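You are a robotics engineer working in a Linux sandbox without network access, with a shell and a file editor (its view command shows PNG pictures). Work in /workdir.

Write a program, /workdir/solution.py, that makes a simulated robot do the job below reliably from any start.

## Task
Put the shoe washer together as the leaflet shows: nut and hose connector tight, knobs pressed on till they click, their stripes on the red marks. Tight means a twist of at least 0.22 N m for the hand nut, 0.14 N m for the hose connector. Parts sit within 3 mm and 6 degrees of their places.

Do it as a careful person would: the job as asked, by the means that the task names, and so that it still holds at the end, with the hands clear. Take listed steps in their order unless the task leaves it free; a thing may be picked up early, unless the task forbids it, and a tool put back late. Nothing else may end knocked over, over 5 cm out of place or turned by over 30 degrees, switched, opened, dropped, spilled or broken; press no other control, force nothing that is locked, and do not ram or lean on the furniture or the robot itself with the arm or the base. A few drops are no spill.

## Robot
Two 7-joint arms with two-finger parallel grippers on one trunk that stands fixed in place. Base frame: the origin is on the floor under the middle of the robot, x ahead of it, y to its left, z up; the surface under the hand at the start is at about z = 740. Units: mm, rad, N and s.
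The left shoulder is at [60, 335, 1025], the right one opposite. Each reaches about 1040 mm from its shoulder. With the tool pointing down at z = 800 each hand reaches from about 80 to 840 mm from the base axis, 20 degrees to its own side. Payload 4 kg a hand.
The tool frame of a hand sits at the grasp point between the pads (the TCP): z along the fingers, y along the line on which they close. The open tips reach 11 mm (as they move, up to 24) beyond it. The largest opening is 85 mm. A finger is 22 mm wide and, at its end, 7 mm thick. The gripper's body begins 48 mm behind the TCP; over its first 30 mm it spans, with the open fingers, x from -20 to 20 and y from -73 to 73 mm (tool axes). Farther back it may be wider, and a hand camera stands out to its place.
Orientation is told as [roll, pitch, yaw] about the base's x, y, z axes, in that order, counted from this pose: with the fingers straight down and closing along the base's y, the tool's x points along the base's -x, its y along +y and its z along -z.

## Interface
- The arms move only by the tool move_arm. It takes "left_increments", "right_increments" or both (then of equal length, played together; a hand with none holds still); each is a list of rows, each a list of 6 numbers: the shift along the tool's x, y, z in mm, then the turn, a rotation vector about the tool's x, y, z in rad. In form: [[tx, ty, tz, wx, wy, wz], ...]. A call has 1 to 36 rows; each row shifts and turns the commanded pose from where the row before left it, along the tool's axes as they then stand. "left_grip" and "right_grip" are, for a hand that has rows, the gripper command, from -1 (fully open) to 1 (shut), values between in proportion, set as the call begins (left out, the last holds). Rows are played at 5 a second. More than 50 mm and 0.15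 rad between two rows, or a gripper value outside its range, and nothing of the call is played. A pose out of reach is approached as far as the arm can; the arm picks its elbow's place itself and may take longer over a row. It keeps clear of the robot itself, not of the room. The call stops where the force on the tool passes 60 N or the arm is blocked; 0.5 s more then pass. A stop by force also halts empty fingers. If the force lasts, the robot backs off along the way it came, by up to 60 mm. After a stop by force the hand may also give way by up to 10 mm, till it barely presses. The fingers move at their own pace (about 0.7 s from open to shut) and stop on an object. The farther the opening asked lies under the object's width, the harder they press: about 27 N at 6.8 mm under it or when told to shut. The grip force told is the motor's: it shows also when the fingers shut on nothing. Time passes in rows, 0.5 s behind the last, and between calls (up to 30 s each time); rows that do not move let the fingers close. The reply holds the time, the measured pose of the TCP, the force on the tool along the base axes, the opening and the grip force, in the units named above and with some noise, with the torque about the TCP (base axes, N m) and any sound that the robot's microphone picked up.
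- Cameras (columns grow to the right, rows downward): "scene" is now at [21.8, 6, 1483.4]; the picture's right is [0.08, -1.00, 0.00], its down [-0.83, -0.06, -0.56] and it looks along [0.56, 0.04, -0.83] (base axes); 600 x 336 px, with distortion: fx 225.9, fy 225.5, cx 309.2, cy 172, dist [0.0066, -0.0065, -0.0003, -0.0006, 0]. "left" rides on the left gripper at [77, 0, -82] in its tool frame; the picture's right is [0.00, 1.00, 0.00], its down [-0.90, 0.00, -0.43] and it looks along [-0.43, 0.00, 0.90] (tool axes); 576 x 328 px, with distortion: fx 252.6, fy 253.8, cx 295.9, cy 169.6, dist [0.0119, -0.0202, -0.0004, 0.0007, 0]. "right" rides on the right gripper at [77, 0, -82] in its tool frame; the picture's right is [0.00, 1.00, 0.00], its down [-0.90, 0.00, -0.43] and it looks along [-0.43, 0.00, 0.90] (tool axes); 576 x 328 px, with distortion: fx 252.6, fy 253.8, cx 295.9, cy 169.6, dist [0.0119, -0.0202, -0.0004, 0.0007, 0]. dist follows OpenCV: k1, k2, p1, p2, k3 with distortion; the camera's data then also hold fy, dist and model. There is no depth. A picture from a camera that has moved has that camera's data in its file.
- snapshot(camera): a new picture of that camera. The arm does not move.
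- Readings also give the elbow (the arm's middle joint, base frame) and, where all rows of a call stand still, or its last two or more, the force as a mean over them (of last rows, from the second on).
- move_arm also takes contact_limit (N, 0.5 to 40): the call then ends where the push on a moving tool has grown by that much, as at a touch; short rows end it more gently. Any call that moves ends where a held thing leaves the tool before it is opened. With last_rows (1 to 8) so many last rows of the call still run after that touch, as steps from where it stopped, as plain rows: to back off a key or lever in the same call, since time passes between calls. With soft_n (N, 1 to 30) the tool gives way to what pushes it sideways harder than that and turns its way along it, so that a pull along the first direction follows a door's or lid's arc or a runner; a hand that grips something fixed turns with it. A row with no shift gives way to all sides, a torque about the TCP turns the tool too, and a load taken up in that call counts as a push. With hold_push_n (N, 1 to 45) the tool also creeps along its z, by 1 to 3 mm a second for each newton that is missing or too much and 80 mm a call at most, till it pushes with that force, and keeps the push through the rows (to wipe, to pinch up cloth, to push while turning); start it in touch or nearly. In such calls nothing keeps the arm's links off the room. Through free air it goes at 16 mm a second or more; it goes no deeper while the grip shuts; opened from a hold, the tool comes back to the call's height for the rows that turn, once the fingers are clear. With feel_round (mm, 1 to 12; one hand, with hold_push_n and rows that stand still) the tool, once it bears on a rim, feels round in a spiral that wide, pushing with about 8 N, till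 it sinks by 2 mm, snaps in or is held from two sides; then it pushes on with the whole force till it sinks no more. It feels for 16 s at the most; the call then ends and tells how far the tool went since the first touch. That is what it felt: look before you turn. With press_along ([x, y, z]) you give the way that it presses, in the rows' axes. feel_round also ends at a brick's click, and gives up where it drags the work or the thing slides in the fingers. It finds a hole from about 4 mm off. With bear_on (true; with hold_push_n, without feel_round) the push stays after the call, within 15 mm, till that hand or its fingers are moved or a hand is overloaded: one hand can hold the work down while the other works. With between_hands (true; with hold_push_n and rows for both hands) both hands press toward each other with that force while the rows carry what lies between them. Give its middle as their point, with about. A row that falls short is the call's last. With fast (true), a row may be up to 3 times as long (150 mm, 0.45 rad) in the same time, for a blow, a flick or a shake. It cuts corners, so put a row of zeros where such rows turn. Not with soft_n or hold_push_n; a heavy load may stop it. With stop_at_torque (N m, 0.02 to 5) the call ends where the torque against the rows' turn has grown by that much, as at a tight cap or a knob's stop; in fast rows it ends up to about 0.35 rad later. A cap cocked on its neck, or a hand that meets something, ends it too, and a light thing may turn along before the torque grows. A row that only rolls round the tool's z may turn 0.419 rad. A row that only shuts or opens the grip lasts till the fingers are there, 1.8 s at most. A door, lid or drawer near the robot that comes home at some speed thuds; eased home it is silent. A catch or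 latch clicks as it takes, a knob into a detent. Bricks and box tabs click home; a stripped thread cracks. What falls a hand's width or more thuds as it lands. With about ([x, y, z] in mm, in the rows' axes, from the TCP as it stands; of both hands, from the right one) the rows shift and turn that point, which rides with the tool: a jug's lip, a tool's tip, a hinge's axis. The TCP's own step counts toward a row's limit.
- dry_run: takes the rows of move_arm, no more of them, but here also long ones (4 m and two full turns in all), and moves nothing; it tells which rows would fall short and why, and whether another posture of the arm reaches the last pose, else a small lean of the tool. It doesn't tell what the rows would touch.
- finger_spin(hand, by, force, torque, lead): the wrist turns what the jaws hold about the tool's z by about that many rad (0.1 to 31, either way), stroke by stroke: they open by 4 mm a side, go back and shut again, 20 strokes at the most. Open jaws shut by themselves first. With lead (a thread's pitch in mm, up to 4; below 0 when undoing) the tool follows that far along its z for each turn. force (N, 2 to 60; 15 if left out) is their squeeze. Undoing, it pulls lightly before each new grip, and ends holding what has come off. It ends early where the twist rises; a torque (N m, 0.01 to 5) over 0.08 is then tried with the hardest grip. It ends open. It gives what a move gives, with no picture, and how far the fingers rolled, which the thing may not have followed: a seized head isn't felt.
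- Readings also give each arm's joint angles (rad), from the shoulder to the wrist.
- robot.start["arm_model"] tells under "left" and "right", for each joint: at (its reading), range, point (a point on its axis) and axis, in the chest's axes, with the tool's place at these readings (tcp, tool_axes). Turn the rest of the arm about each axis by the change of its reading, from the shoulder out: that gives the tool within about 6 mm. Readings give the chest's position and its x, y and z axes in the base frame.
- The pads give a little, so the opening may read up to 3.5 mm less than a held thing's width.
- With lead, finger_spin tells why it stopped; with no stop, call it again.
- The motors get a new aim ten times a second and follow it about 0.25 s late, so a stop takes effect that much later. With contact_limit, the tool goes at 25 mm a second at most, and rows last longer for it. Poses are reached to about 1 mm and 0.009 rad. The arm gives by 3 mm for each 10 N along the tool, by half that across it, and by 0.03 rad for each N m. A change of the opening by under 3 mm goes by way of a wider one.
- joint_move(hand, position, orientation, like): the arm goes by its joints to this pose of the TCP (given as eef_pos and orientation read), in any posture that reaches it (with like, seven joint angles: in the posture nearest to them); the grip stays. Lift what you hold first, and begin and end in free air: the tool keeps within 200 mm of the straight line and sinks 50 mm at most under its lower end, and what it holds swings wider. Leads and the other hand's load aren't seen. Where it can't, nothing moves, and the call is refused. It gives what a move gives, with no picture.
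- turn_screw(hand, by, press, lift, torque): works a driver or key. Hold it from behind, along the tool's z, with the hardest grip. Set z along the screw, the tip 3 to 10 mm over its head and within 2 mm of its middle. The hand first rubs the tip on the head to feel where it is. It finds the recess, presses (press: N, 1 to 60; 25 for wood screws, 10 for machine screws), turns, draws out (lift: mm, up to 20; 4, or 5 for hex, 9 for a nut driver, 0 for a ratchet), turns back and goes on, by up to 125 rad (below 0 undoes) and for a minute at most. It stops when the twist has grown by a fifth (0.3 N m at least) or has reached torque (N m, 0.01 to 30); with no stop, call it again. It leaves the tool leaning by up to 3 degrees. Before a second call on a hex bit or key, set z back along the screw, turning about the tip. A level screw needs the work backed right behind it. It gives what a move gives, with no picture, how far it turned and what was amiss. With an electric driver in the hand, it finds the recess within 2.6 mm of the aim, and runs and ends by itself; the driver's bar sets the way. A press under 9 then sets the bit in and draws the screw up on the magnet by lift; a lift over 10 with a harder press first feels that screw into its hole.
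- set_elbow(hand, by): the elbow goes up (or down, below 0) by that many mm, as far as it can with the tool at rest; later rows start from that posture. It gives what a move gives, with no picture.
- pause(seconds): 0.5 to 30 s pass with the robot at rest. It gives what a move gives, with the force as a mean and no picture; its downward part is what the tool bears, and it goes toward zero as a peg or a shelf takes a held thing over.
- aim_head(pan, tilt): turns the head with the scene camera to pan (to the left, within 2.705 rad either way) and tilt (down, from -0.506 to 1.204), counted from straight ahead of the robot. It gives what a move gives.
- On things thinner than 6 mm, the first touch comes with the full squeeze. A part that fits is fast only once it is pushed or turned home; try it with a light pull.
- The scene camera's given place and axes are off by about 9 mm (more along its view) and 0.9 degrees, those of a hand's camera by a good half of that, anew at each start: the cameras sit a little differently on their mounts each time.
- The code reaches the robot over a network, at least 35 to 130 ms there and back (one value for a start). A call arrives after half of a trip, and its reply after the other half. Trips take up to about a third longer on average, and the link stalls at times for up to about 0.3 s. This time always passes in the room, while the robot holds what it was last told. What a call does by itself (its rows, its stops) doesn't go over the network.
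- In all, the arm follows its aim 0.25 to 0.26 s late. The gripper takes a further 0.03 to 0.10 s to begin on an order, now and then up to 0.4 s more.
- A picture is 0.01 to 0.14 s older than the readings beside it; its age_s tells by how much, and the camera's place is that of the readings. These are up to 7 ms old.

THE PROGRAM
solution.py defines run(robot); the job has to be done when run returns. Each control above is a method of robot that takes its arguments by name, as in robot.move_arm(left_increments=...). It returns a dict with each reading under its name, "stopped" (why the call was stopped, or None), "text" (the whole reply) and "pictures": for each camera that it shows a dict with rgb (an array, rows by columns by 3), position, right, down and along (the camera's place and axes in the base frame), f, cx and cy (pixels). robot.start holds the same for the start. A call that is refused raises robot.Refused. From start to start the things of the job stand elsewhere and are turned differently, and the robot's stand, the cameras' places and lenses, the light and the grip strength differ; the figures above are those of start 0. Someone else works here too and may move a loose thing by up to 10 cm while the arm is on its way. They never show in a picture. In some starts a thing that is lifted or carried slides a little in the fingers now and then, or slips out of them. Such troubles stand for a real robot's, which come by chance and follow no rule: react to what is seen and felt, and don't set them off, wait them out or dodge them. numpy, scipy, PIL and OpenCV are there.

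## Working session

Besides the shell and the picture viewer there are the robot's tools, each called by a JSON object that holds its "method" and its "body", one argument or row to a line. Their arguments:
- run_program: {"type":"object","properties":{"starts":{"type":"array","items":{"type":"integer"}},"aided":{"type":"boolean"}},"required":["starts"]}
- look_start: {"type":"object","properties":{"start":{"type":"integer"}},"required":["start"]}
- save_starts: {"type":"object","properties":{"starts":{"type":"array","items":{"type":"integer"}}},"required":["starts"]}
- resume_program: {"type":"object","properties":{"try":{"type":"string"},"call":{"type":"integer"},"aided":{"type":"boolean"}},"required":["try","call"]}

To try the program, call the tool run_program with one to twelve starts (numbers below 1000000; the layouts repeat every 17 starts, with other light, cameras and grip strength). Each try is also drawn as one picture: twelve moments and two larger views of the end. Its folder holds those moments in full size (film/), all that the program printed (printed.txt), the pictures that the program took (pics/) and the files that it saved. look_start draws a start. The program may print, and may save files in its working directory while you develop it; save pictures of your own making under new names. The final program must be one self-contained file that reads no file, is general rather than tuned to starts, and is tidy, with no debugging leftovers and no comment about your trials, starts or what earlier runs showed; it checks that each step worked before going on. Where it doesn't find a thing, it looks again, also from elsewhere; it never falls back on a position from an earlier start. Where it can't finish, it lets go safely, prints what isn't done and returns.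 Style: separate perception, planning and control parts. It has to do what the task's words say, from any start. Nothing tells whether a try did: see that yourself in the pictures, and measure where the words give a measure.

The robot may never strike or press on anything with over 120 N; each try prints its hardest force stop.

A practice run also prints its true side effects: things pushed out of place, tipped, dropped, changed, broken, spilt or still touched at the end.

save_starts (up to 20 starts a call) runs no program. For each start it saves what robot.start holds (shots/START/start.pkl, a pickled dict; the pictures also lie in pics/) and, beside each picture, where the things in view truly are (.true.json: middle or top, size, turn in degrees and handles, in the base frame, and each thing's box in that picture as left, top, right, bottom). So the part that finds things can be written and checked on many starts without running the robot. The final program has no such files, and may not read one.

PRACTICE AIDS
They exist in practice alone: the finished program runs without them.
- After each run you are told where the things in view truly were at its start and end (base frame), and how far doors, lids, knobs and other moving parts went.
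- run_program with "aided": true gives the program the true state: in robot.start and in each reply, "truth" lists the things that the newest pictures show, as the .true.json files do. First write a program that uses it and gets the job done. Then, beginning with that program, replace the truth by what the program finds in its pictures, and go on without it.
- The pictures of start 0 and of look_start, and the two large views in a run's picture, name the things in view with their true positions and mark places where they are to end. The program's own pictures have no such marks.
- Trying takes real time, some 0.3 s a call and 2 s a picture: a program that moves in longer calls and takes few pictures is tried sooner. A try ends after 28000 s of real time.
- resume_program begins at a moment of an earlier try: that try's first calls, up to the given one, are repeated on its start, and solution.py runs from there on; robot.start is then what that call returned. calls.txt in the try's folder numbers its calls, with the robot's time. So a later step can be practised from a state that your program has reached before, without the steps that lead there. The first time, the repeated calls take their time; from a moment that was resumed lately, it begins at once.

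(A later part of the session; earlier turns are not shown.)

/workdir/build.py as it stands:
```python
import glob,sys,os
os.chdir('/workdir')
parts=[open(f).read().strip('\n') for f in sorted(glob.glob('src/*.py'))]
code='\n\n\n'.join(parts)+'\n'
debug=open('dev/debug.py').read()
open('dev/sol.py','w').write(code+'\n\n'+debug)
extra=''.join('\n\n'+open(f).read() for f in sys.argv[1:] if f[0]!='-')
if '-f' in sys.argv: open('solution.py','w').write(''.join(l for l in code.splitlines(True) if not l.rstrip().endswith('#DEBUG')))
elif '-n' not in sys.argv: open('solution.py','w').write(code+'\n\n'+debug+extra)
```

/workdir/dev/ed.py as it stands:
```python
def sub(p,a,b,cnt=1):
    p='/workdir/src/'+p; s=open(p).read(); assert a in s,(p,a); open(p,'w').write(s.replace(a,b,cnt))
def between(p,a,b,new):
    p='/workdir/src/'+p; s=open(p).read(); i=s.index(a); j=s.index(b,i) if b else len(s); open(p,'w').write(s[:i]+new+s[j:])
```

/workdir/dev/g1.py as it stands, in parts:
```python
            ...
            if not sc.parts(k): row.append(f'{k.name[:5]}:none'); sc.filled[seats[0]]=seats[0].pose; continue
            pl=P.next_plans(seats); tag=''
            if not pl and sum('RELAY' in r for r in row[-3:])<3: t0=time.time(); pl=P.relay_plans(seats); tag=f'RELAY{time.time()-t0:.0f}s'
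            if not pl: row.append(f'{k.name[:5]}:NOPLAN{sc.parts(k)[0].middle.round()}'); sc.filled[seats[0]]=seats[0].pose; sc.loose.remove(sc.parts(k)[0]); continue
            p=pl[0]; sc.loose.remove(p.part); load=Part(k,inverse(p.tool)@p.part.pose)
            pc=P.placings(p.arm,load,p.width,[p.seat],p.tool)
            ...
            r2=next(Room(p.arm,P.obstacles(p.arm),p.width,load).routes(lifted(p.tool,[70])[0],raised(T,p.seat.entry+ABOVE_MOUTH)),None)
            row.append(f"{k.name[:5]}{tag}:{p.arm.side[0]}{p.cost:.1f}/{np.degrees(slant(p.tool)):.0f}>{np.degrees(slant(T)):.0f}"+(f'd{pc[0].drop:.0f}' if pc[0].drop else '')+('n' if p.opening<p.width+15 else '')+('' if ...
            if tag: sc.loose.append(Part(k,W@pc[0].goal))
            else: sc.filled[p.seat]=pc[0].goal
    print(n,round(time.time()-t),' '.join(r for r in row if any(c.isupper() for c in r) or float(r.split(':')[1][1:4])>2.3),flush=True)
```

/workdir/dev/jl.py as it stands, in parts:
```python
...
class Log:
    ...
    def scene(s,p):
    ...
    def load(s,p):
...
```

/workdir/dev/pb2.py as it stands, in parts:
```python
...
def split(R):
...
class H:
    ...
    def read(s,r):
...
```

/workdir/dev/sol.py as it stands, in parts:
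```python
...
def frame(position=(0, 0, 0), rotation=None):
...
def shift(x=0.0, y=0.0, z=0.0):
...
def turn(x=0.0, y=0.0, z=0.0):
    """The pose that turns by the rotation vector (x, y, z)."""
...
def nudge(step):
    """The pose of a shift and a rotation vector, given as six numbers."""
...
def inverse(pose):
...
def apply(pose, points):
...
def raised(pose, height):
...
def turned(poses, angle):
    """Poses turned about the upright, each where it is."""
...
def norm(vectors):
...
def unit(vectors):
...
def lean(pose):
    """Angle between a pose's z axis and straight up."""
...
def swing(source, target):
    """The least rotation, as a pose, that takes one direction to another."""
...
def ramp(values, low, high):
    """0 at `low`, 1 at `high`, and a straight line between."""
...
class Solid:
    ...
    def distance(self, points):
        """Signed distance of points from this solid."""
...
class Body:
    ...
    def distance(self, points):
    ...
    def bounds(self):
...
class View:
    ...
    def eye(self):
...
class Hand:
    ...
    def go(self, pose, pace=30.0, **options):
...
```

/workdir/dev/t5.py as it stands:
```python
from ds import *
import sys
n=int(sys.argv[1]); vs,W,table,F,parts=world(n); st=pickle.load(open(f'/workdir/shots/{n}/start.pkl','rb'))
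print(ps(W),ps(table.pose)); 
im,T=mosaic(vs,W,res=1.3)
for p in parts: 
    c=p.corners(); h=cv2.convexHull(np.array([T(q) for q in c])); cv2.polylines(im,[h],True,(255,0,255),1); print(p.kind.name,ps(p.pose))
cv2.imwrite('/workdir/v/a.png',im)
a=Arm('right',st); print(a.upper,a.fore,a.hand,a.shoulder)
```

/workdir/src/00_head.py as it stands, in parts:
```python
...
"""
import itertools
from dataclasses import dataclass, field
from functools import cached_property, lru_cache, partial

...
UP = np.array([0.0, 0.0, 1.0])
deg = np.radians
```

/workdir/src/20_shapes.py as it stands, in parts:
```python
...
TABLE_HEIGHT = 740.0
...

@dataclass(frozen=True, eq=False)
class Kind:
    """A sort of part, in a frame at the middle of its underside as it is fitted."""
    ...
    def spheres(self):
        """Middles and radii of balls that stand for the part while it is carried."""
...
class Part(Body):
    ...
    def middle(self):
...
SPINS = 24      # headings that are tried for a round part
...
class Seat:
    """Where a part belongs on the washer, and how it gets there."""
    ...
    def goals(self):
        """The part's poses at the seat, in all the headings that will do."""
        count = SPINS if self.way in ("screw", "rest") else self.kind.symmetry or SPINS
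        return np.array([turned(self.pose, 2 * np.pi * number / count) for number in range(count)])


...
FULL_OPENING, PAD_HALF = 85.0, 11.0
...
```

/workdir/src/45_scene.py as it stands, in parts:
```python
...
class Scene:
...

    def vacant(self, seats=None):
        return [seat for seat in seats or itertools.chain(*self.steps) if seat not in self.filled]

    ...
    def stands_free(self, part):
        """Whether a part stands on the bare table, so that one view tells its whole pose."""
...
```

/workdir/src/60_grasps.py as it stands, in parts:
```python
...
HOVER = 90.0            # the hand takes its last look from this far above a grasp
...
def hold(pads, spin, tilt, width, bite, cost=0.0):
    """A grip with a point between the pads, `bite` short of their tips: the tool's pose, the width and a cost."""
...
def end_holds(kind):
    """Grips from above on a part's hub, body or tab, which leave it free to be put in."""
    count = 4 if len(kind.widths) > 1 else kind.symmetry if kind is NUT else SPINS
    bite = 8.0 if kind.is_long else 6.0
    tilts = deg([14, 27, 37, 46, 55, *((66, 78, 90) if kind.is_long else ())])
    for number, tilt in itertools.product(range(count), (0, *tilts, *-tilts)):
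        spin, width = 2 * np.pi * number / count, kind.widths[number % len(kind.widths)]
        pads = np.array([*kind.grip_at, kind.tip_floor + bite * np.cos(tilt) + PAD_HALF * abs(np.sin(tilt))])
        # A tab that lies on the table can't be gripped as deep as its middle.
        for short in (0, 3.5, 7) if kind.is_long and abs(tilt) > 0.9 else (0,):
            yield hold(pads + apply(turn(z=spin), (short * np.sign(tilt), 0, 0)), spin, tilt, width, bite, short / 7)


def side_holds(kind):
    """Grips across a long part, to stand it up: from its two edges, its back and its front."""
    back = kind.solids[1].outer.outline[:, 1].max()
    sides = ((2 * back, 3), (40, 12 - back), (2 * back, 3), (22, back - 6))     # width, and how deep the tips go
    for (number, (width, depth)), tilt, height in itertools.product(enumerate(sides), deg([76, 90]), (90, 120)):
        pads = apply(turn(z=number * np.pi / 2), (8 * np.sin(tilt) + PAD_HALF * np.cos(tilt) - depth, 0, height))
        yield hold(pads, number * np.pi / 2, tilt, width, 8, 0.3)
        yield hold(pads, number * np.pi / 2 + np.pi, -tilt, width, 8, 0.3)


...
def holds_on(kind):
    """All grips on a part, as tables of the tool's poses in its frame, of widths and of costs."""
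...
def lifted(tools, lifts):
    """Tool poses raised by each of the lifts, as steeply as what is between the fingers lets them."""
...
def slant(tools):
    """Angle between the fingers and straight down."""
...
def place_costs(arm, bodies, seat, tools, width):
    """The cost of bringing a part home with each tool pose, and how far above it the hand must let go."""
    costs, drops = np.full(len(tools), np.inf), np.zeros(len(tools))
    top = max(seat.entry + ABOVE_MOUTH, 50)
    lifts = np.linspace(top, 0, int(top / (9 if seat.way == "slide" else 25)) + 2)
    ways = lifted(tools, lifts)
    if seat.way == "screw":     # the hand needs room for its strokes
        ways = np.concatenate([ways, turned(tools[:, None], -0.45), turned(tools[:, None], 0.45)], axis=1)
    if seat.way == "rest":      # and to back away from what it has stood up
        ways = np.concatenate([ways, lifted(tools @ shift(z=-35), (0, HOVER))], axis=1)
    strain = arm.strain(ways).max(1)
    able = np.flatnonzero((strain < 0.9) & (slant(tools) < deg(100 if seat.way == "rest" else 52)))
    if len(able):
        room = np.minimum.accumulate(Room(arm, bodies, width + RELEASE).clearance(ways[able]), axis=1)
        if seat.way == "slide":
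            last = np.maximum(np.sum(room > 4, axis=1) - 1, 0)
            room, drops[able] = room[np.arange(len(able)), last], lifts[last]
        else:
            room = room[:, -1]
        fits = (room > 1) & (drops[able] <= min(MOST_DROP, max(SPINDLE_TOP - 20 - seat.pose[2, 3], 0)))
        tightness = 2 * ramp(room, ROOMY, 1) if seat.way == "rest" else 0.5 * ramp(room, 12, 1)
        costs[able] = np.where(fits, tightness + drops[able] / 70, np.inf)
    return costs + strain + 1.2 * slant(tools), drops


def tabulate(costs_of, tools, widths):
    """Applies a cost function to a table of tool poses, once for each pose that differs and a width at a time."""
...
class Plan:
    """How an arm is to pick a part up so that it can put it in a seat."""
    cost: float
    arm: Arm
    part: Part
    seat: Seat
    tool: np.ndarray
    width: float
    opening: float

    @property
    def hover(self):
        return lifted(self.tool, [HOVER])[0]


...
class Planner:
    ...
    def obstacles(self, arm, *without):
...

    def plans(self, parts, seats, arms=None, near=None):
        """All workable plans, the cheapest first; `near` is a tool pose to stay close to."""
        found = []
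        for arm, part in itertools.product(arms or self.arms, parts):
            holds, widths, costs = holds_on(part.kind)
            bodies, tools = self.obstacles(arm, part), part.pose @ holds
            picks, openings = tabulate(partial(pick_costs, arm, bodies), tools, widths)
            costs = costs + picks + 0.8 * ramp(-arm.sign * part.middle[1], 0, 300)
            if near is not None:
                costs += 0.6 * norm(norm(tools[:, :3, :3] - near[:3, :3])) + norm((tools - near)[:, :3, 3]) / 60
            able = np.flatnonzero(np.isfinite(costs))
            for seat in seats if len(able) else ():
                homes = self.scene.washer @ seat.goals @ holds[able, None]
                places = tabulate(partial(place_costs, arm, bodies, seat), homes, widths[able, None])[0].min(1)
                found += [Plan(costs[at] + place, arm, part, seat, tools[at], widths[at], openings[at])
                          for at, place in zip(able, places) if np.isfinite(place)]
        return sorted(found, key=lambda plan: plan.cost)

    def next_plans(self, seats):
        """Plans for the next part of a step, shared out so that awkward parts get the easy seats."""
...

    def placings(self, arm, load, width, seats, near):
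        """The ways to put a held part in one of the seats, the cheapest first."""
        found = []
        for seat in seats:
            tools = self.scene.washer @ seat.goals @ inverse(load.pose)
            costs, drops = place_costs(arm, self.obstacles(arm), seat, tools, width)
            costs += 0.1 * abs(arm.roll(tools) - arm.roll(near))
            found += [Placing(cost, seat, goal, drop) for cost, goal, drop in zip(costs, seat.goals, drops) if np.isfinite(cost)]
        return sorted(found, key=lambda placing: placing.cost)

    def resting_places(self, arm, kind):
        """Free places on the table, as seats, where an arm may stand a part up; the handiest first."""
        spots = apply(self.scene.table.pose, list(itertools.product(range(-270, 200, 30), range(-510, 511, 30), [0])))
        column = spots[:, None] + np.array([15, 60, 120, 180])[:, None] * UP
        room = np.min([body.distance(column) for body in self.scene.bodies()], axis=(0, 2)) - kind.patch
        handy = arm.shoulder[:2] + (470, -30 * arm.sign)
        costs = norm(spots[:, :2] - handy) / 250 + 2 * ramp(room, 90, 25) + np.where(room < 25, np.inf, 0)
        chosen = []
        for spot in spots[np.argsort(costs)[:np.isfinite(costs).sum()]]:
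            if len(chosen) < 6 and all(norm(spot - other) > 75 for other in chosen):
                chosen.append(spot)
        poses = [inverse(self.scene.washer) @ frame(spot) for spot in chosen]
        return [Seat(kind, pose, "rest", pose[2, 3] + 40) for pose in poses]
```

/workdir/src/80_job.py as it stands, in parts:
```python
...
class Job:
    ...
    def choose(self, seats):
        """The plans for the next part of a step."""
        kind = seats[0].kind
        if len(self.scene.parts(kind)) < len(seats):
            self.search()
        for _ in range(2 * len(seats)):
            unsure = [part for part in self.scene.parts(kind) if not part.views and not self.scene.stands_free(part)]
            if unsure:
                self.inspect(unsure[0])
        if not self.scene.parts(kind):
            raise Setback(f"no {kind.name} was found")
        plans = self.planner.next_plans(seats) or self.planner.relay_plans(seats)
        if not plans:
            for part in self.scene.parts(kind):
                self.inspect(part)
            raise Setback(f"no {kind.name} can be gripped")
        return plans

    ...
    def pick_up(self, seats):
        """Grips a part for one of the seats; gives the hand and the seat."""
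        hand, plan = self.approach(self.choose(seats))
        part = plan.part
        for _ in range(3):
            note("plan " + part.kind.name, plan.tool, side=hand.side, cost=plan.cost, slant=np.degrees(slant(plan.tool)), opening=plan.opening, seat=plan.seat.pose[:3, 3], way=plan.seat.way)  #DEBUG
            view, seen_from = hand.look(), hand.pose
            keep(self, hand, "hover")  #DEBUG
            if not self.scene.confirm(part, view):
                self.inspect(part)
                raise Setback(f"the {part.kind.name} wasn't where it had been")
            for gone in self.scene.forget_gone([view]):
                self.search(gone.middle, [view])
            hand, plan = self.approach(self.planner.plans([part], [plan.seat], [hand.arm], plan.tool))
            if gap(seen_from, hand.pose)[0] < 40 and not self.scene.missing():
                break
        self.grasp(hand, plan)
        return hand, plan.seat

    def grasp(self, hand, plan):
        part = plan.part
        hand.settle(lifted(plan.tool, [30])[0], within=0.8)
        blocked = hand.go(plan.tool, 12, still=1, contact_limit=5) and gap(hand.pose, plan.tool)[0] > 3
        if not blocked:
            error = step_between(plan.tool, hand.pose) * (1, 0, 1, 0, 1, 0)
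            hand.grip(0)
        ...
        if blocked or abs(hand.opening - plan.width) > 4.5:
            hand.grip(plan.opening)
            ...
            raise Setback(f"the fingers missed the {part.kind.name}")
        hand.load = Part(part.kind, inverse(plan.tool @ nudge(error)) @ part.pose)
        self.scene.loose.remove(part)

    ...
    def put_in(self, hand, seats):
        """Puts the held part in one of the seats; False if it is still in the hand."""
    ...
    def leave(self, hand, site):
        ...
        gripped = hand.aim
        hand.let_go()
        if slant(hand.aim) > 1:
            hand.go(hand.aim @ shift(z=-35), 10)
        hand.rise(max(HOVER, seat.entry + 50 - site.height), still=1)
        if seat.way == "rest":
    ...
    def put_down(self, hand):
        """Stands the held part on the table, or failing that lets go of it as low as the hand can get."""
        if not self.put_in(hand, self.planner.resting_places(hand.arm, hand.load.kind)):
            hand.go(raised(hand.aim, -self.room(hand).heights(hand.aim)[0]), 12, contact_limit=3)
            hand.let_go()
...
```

View /workdir/v/a.png

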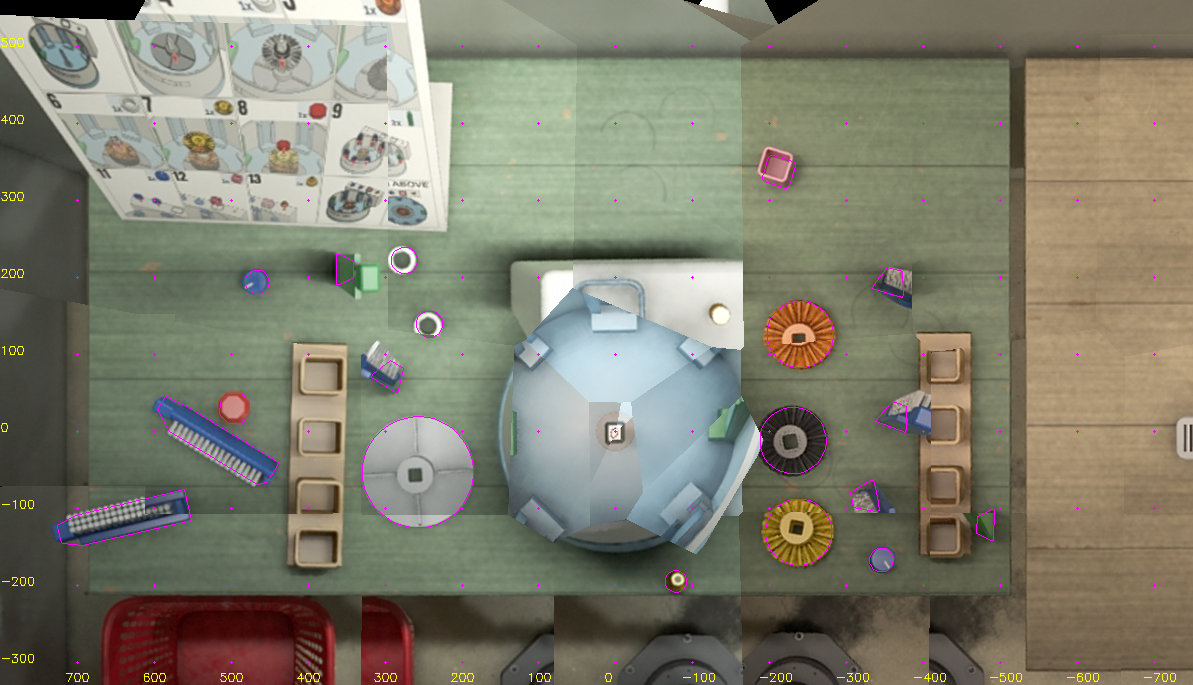

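```bash
cd /workdir/dev; python3 t5.py 4 | head -8
```

```text
[439.93, 10.92, 740.0] yaw -1.96 lean 0.0 [591.21, 100.43, 740.0] yaw -0.03 lean 0.0
wall brush [675.7, -306.84, 752.99] yaw -179.84 lean 89.8
wall brush [542.07, 334.3, 752.82] yaw 25.87 lean 89.6
wall brush [754.39, -348.44, 740.0] yaw 28.59 lean 0.0
wall brush [509.03, 335.86, 755.0] yaw -17.09 lean 89.9
wall brush [577.16, 498.62, 740.0] yaw 160.75 lean 0.0
wall brush [313.85, -396.49, 740.0] yaw -92.35 lean 0.0
lint filter [499.41, 498.27, 740.0] yaw -118.19 lean 0.0
```

View /workdir/v/a.png

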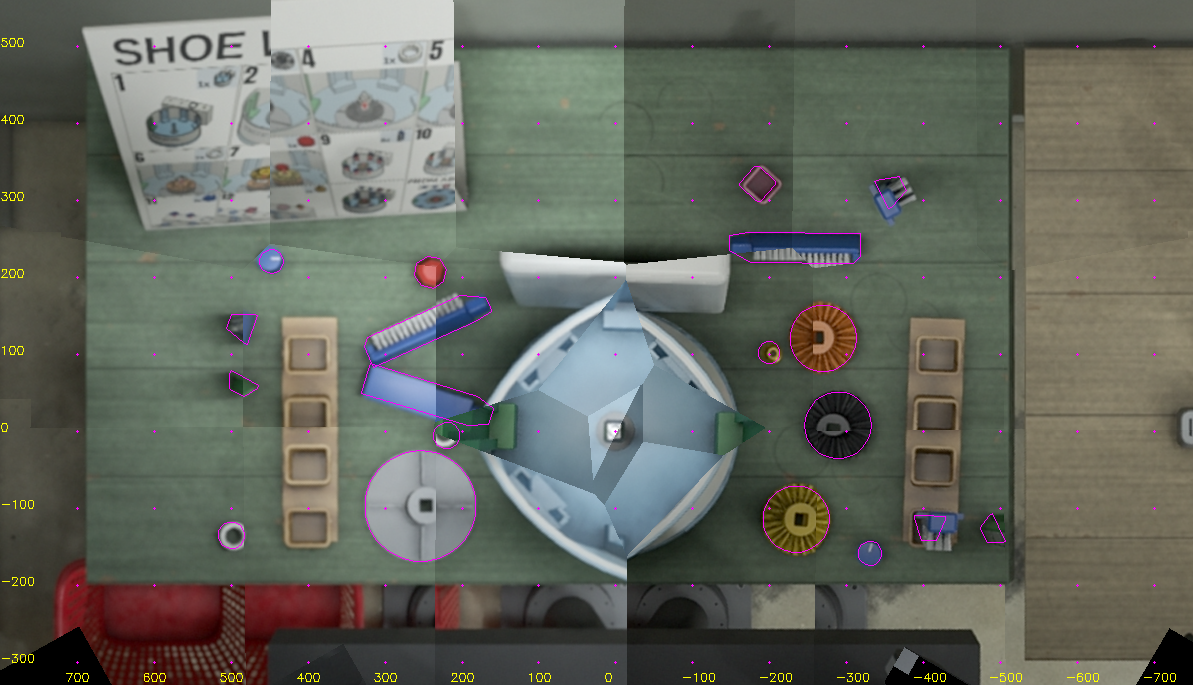

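```bash
cd /workdir/dev; python3 - <<'EOF'
from ed import *
sub('20_shapes.py','''count = SPINS if self.way in ("screw", "rest") else self.kind.symmetry or SPINS''','''count = {"screw": SPINS, "rest": 1}.get(self.way, self.kind.symmetry or SPINS)''')
sub('60_grasps.py','"""Grips across a long part, to stand it up: from its two edges, its back and its front."""','"""Grips across a long part, to lay it elsewhere: from its two edges, its back and its front."""')
sub('60_grasps.py','deg([76, 90]), (90, 120))','deg([72, 90, 108]), (55, 85, 115))')
sub('60_grasps.py','8 * np.sin(tilt) + PAD_HALF * np.cos(tilt) - depth','8 * np.sin(tilt) + PAD_HALF * abs(np.cos(tilt)) - depth')
sub('60_grasps.py','''        yield hold(pads, number * np.pi / 2, tilt, width, 8, 0.3)
        yield hold(pads, number * np.pi / 2 + np.pi, -tilt, width, 8, 0.3)''','''        yield hold(pads, number * np.pi / 2, tilt, width, 8, abs(height - 85) / 100)
        yield hold(pads, number * np.pi / 2 + np.pi, -tilt, width, 8, abs(height - 85) / 100)''')
sub('60_grasps.py','*((66, 78, 90) if kind.is_long else ())','*((66,) if kind.is_long else ())')
sub('60_grasps.py','''    if seat.way == "rest":      # and to back away from what it has stood up
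        ways = np.concatenate([ways, lifted(tools @ shift(z=-35), (0, HOVER))], axis=1)
''','')
sub('60_grasps.py','deg(100 if seat.way == "rest" else 52)','deg(60 if seat.way == "rest" else 52)')
sub('60_grasps.py','''    opening: float

    @property
    def hover''','''    opening: float
    twist: float    # the closing fingers turn the part by this much

    @property
    def hover''')
between('60_grasps.py','    def plans(','    def placings','''    def plans(self, parts, seats, arms=None, near=None, twists=(0.0,)):
        """All workable plans, the cheapest first; `near` is a tool pose to stay close to."""
        found = []
        for arm, part, twist in itertools.product(arms or self.arms, parts, twists):
            holds, widths, costs = holds_on(part.kind)
            bodies, tools = self.obstacles(arm, part), turned(part.pose, twist) @ holds
            picks, openings = tabulate(partial(pick_costs, arm, bodies), tools, widths * (1 + 0.7 * abs(twist)))
            costs = costs + picks + 0.8 * ramp(-arm.sign * part.middle[1], 0, 300)
            if near is not None:
                costs += 0.6 * norm(norm(tools[:, :3, :3] - near[:3, :3])) + norm((tools - near)[:, :3, 3]) / 60
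            able = np.flatnonzero(np.isfinite(costs))
            for seat in seats if len(able) else ():
                homes = self.scene.washer @ seat.goals @ holds[able, None]
                places = tabulate(partial(place_costs, arm, bodies, seat), homes, widths[able, None])[0].min(1)
                found += [Plan(costs[at] + place, arm, part, seat, tools[at], widths[at], openings[at], twist)
                          for at, place in zip(able, places) if np.isfinite(place)]
        return sorted(found, key=lambda plan: plan.cost)

    def direct_plans(self, seats):
        """Plans for the next part of a step, shared out so that awkward parts get the easy seats."""
        parts = self.scene.parts(seats[0].kind)
        plans = self.plans(parts, seats)
        costs = np.full((len(parts), len(seats)), 30.0)
        for plan in plans[::-1]:
            costs[parts.index(plan.part), seats.index(plan.seat)] = plan.cost
        pairs = {(parts[row], seats[column]) for row, column in zip(*linear_sum_assignment(costs))}
        return sorted(plans, key=lambda plan: (plan.part, plan.seat) not in pairs)

    def twisting_plans(self, seats):
        """Plans in which a part with flat sides is turned by the fingers that close on it."""
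        parts = [part for part in self.scene.parts(seats[0].kind) if len(part.kind.widths) > 1 and self.scene.stands_free(part)]
        return self.plans(parts, seats, twists=(-0.35, 0.35))

    def relay_plans(self, seats):
        """Plans to put a part elsewhere on the table, for when no grasp takes it from where it is to a seat."""
        found = []
        for part, arm in itertools.product(self.scene.parts(seats[0].kind), self.arms):
            places = self.resting_places(arm, part) + (self.resting_places(arm, part, lying=True) if lies_long(part) else [])
            found += self.plans([part], places, [arm])
        found.sort(key=lambda plan: plan.cost)
        onward = {}
        for plan in found:
            if plan.seat not in onward and len(onward) < 60 and sum(np.less(list(onward.values()), 3)) < 8:
                onward[plan.seat] = self._onward_cost(plan, seats)
        return sorted((plan for plan in found if onward.get(plan.seat, np.inf) < np.inf), key=lambda plan: plan.cost + onward[plan.seat])

    def _onward_cost(self, plan, seats):
        """What it takes to get a part from its resting place to one of the seats, or at least to stand it up."""
        rested = Part(plan.part.kind, self.scene.washer @ plan.seat.pose)
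        with self.scene.without(plan.part):
            plans = self.plans([rested], seats)
            if plans or not lies_long(rested):
                return plans[0].cost if plans else np.inf
            standing = self._rests(rested.kind, np.eye(4), [np.r_[rested.middle[:2], TABLE_HEIGHT]])
            return min((plan.cost + 2 for plan in self.plans([rested], standing)), default=np.inf)

''')
between('60_grasps.py','    def resting_places',None,'''    def resting_places(self, arm, part, lying=False):
        """Free places on the table, as seats, where an arm may stand or lay a part; the handiest first."""
        attitude = np.eye(4)
        if lying:
            along = part.pose[:3, 2]
            attitude = swing(along, unit(along * (1, 1, 0))) @ frame(rotation=part.pose[:3, :3]) @ shift(z=-part.kind.height / 2)
            attitude = raised(attitude, -Part(part.kind, attitude).bounds[0][2])
        spots = apply(self.scene.table.pose, list(itertools.product(range(-255, 200, 30), range(-495, 496, 30), [0])))
        column = spots[:, None] + np.array([15, 60, 120, 180])[:, None] * UP
        room = np.min([body.distance(column) for body in self.scene.bodies(part)], axis=(0, 2)) - part.kind.patch
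        handy = arm.shoulder[:2] + (470, -30 * arm.sign)
        costs = norm(spots[:, :2] - handy) / 250 + 2 * ramp(room, 130 if lying else 90, 25) + np.where(room < 25, np.inf, 0)
        chosen = []
        for spot in spots[np.argsort(costs)[:np.isfinite(costs).sum()]]:
            if len(chosen) < 6 and all(norm(spot - other) > 75 for other in chosen):
                chosen.append(spot)
        with self.scene.without(part):
            return self._rests(part.kind, attitude, chosen)

    def _rests(self, kind, attitude, spots):
        """Seats at spots on the table for a part in an attitude, in each of the headings that leave room round it."""
        seats, bodies = [], self.scene.bodies()
        for spot, angle in itertools.product(spots, np.arange(8) * np.pi / 4):
            pose = frame(spot) @ turn(z=angle) @ attitude
            balls = apply(pose, kind.spheres[:, :3])
            if all(body.distance(balls).min() > 25 for body in bodies):
                pose = inverse(self.scene.washer) @ pose
                seats.append(Seat(kind, pose, "rest", pose[2, 3] + 40))
        return seats
''')
sub('60_grasps.py','''@dataclass
class Plan:''','''def lies_long(part):
    return part.kind.is_long and lean(part.pose) > 0.2


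@dataclass
class Plan:''')
sub('45_scene.py','''    def vacant(''','''    @contextmanager
    def without(self, part):
        """The scene as it will be once a part has been taken away."""
        loose, self.loose = self.loose, [other for other in self.loose if other is not part]
        yield
        self.loose = loose

    def vacant(''')
sub('00_head.py','import itertools\n','import itertools\nfrom contextlib import contextmanager\n')
sub('80_job.py','self.planner.next_plans(seats) or self.planner.relay_plans(seats)','self.planner.direct_plans(seats) or self.planner.twisting_plans(seats) or self.planner.relay_plans(seats)')
sub('80_job.py','self.planner.plans([part], [plan.seat], [hand.arm], plan.tool))','self.planner.plans([part], [plan.seat], [hand.arm], plan.tool, [plan.twist]))')
sub('80_job.py','inverse(plan.tool @ nudge(error)) @ part.pose)','inverse(plan.tool @ nudge(error)) @ turned(part.pose, plan.twist))')
sub('80_job.py','''        if slant(hand.aim) > 1:
            hand.go(hand.aim @ shift(z=-35), 10)
''','')
sub('80_job.py','''        """Stands the held part on the table, or failing that lets go of it as low as the hand can get."""
        if not self.put_in(hand, self.planner.resting_places(hand.arm, hand.load.kind)):
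''','''        """Stands or lays the held part on the table, or failing that lets go of it as low as the hand can get."""
        held = Part(hand.load.kind, hand.pose @ hand.load.pose)
        if not any(self.put_in(hand, self.planner.resting_places(hand.arm, held, lying)) for lying in (False, True)):
''')
sub('60_grasps.py','''            along = part.pose[:3, 2]
            attitude = swing(along, unit(along * (1, 1, 0)))''','''            along = part.pose[:3, 2]
            attitude = swing(along, unit(along * (1, 1, 0) + 1e-3 * part.pose[:3, 1]))''')
s=open('g1.py').read()
s=s.replace("pl=P.next_plans(seats); tag=''","pl=P.direct_plans(seats) or P.twisting_plans(seats); tag=''").replace("load=Part(k,inverse(p.tool)@p.part.pose)","load=Part(k,inverse(p.tool)@turned(p.part.pose,p.twist))").replace("@{T[:2,3].round()}'","@{T[:2,3].round()}{\"lie\" if lean(p.seat.pose)>1 else \"\"}'").replace("('n' if","('TW' if p.twist else '')+('n' if").replace("or float(r.split(':')[1][1:4])>2.3","or float(r.split(':')[1][1:4])>2.3 and r[:4]!='wash'")
open('g1.py','w').write(s)
EOF
cd ..; python3 build.py -n; cd dev; export OMP_NUM_THREADS=1 OPENBLAS_NUM_THREADS=1; timeout 450 python3 g1.py 1,3,4,5,7 > o1.txt 2>&1 & timeout 450 python3 g1.py 8,10,11,12,14 > o2.txt 2>&1; wait; cat o1.txt o2.txt
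```

```text
1 18 wall RELAY5s:r0.7/1>0w22z85@[ 725. -394.]lie wall RELAY5s:r3.1/35>55w23z175@[ 686. -356.]
3 9 space:l3.0/37>37 wall RELAY3s:l2.7/31>19w32z85@[526. 553.]lie wall :l5.6/47>46n
4 44 space:r2.4/27>27 wall RELAY9s:l0.1/1>1w40z85@[607. 566.]lie wall RELAY9s:l1.9/53>37w23z179@[426. 283.] wall RELAY7s:r2.3/17>17w32z85@[ 782. -399.]lie wall :r3.9/46>46n wall RELAY5s:l2.1/23>23w32z60@[592. 244.]lie wall RELAY6s:l3.1/38>55w16z176@[615. 548.]
5 39 wall RELAY8s:l0.5/2>2w40z55@[573. 510.]lie wall RELAY9s:l0.2/2>2w40z85@[558. 536.]lie wall RELAY8s:l0.2/2>2w40z85@[558. 536.]lie wall :NOPLAN[417. 634. 753.] wall RELAY7s:l2.0/44>46w23z177@[467. 285.]
7 13 wall RELAY4s:r3.4/35>55w23z175@[ 637. -405.]
8 23 wall RELAY6s:r3.5/38>55w16z176@[ 738. -313.] wall RELAY3s:r1.8/17>17w32z115@[ 765. -324.]lie wall RELAY5s:r2.8/39>55w16z176@[ 423. -157.]
10 10 wall RELAY3s:r2.9/40>55w23z175@[ 556. -315.]
11 21 wall RELAY5s:l2.0/24>24w32z90@[621. 738.]lie wall :l4.3/46>46 wall RELAY4s:l1.2/7>6w22z85@[617. 745.]lie wall RELAY5s:l3.4/36>55w23z175@[497. 428.] soap :r2.8/46>46TW
12 30 wall RELAY6s:r1.3/6>6w22z85@[ 734. -184.]lie wall RELAY7s:r0.9/3>3w22z85@[ 617. -304.]lie wall RELAY7s:r0.9/3>3w22z85@[ 617. -304.]lie wall :NOPLAN[ 736. -184.  758.] wall RELAY4s:r3.2/35>55w23z175@[ 616. -317.]
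14 59 wall RELAY8s:l1.0/2>2w22z85@[516. 595.]lie wall RELAY8s:l0.8/2>2w22z85@[516. 595.]lie wall RELAY8s:l0.8/2>2w22z85@[516. 595.]lie wall :NOPLAN[ 416. -571.  754.] wall RELAY7s:l0.8/2>2w22z85@[516. 595.]lie wall RELAY7s:l0.8/2>2w22z85@[516. 595.]lie wall RELAY7s:l0.8/2>2w22z85@[516. 595.]lie wall :NOPLAN[ 498. -560.  753.] wall RELAY6s:l3.2/35>55w23z175@[576. 217.]
```

```bash
cd /workdir/dev; python3 - <<'EOF'
from ed import *
sub('60_grasps.py','for short in (0, 3.5, 7) if kind.is_long and abs(tilt) > 0.9 else (0,):','for short in (0, 3, 6, 8.5) if kind.is_long and abs(tilt) > 0.75 else (0,):')
sub('60_grasps.py','width, bite, short / 7)','width, bite, short / 12)')
between('60_grasps.py','    def relay_plans','    def placings','''    def relay_plans(self, seats):
        """Plans to put a part elsewhere on the table, for when no grasp takes it from where it is to a seat."""
        parts = self.scene.parts(seats[0].kind)
        standing = self._relays(parts, False, lambda part: self.plans([part], seats))
        if standing and standing[0].cost < 4:
            return standing
        return [*self._relays([part for part in parts if lies_long(part)], True, self._ways_to_stand), *standing]

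    def _ways_to_stand(self, part):
        return self.plans([part], self._rests(part.kind, np.eye(4), [np.r_[part.middle[:2], TABLE_HEIGHT]]))

    def _relays(self, parts, lying, plans_from):
        """Plans to stand or lay one of the parts where there are plans to go on with, the cheapest in all first."""
        found = sorted((plan for part, arm in itertools.product(parts, self.arms)
                        for plan in self.plans([part], self.resting_places(arm, part, lying), [arm])), key=lambda plan: plan.cost)
        onward = {}
        for plan in found:
            if plan.seat not in onward and len(onward) < 40 and np.isfinite(list(onward.values())).sum() < 12:
                with self.scene.without(plan.part):
                    plans = plans_from(Part(plan.part.kind, self.scene.washer @ plan.seat.pose))
                onward[plan.seat] = plans[0].cost if plans else np.inf
        return sorted((plan for plan in found if onward.get(plan.seat, np.inf) < np.inf), key=lambda plan: plan.cost + onward[plan.seat])

''')
EOF
cd ..; python3 build.py; cd dev; export OMP_NUM_THREADS=1 OPENBLAS_NUM_THREADS=1; timeout 450 python3 g1.py 1,3,4,5,7 > o1.txt 2>&1 & timeout 450 python3 g1.py 8,10,11,12,14 > o2.txt 2>&1; wait; cat o1.txt o2.txt
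```

```text
1 12 wall RELAY3s:r0.7/1>0w22z85@[ 725. -394.]lie wall :r2.8/44>46
3 10 space:l3.0/37>37 wall RELAY3s:l2.7/31>19w32z85@[526. 553.]lie wall :l4.1/47>46
4 29 space:r2.4/27>27 wall RELAY5s:l0.1/1>1w40z85@[607. 566.]lie wall RELAY3s:l1.9/53>37w23z179@[426. 283.] wall RELAY5s:l2.1/23>23w32z60@[592. 244.]lie wall RELAY2s:l2.9/38>55w16z176@[615. 549.] wall RELAY4s:r2.3/17>17w32z85@[ 782. -399.]lie wall :r4.1/46>46
5 11 wall :l3.6/46>46 wall RELAY2s:l2.0/44>46w23z177@[513. 580.]
7 10 wall :r2.9/44>46
8 14 wall :r4.4/46>46 wall RELAY3s:r1.8/17>17w32z115@[ 765. -324.]lie wall RELAY2s:r2.8/39>55w16z176@[ 423. -160.]
10 10 wall RELAY1s:r2.9/40>55w23z175@[ 556. -315.]
11 17 wall RELAY4s:l1.2/7>6w22z85@[618. 416.]lie wall :l5.7/44>46n wall RELAY3s:l1.9/16>16w32z85@[615. 740.]lie wall RELAY2s:l3.0/38>55w16z176@[480. 421.] soap :r2.8/46>46TW
12 17 wall RELAY4s:r1.3/6>6w22z85@[ 734. -184.]lie wall :r3.0/44>46 wall RELAY3s:r0.9/3>3w22z85@[ 647. -274.]lie wall RELAY1s:r2.7/35>55w23z175@[ 616. -318.]
14 18 wall :r3.5/46>46 wall RELAY4s:l1.0/2>2w22z85@[516. 595.]lie wall :l2.8/44>46 wall RELAY3s:r2.2/16>16w32z85@[ 690. -244.]lie wall RELAY2s:r3.0/46>46w16z177@[ 689. -377.]
```

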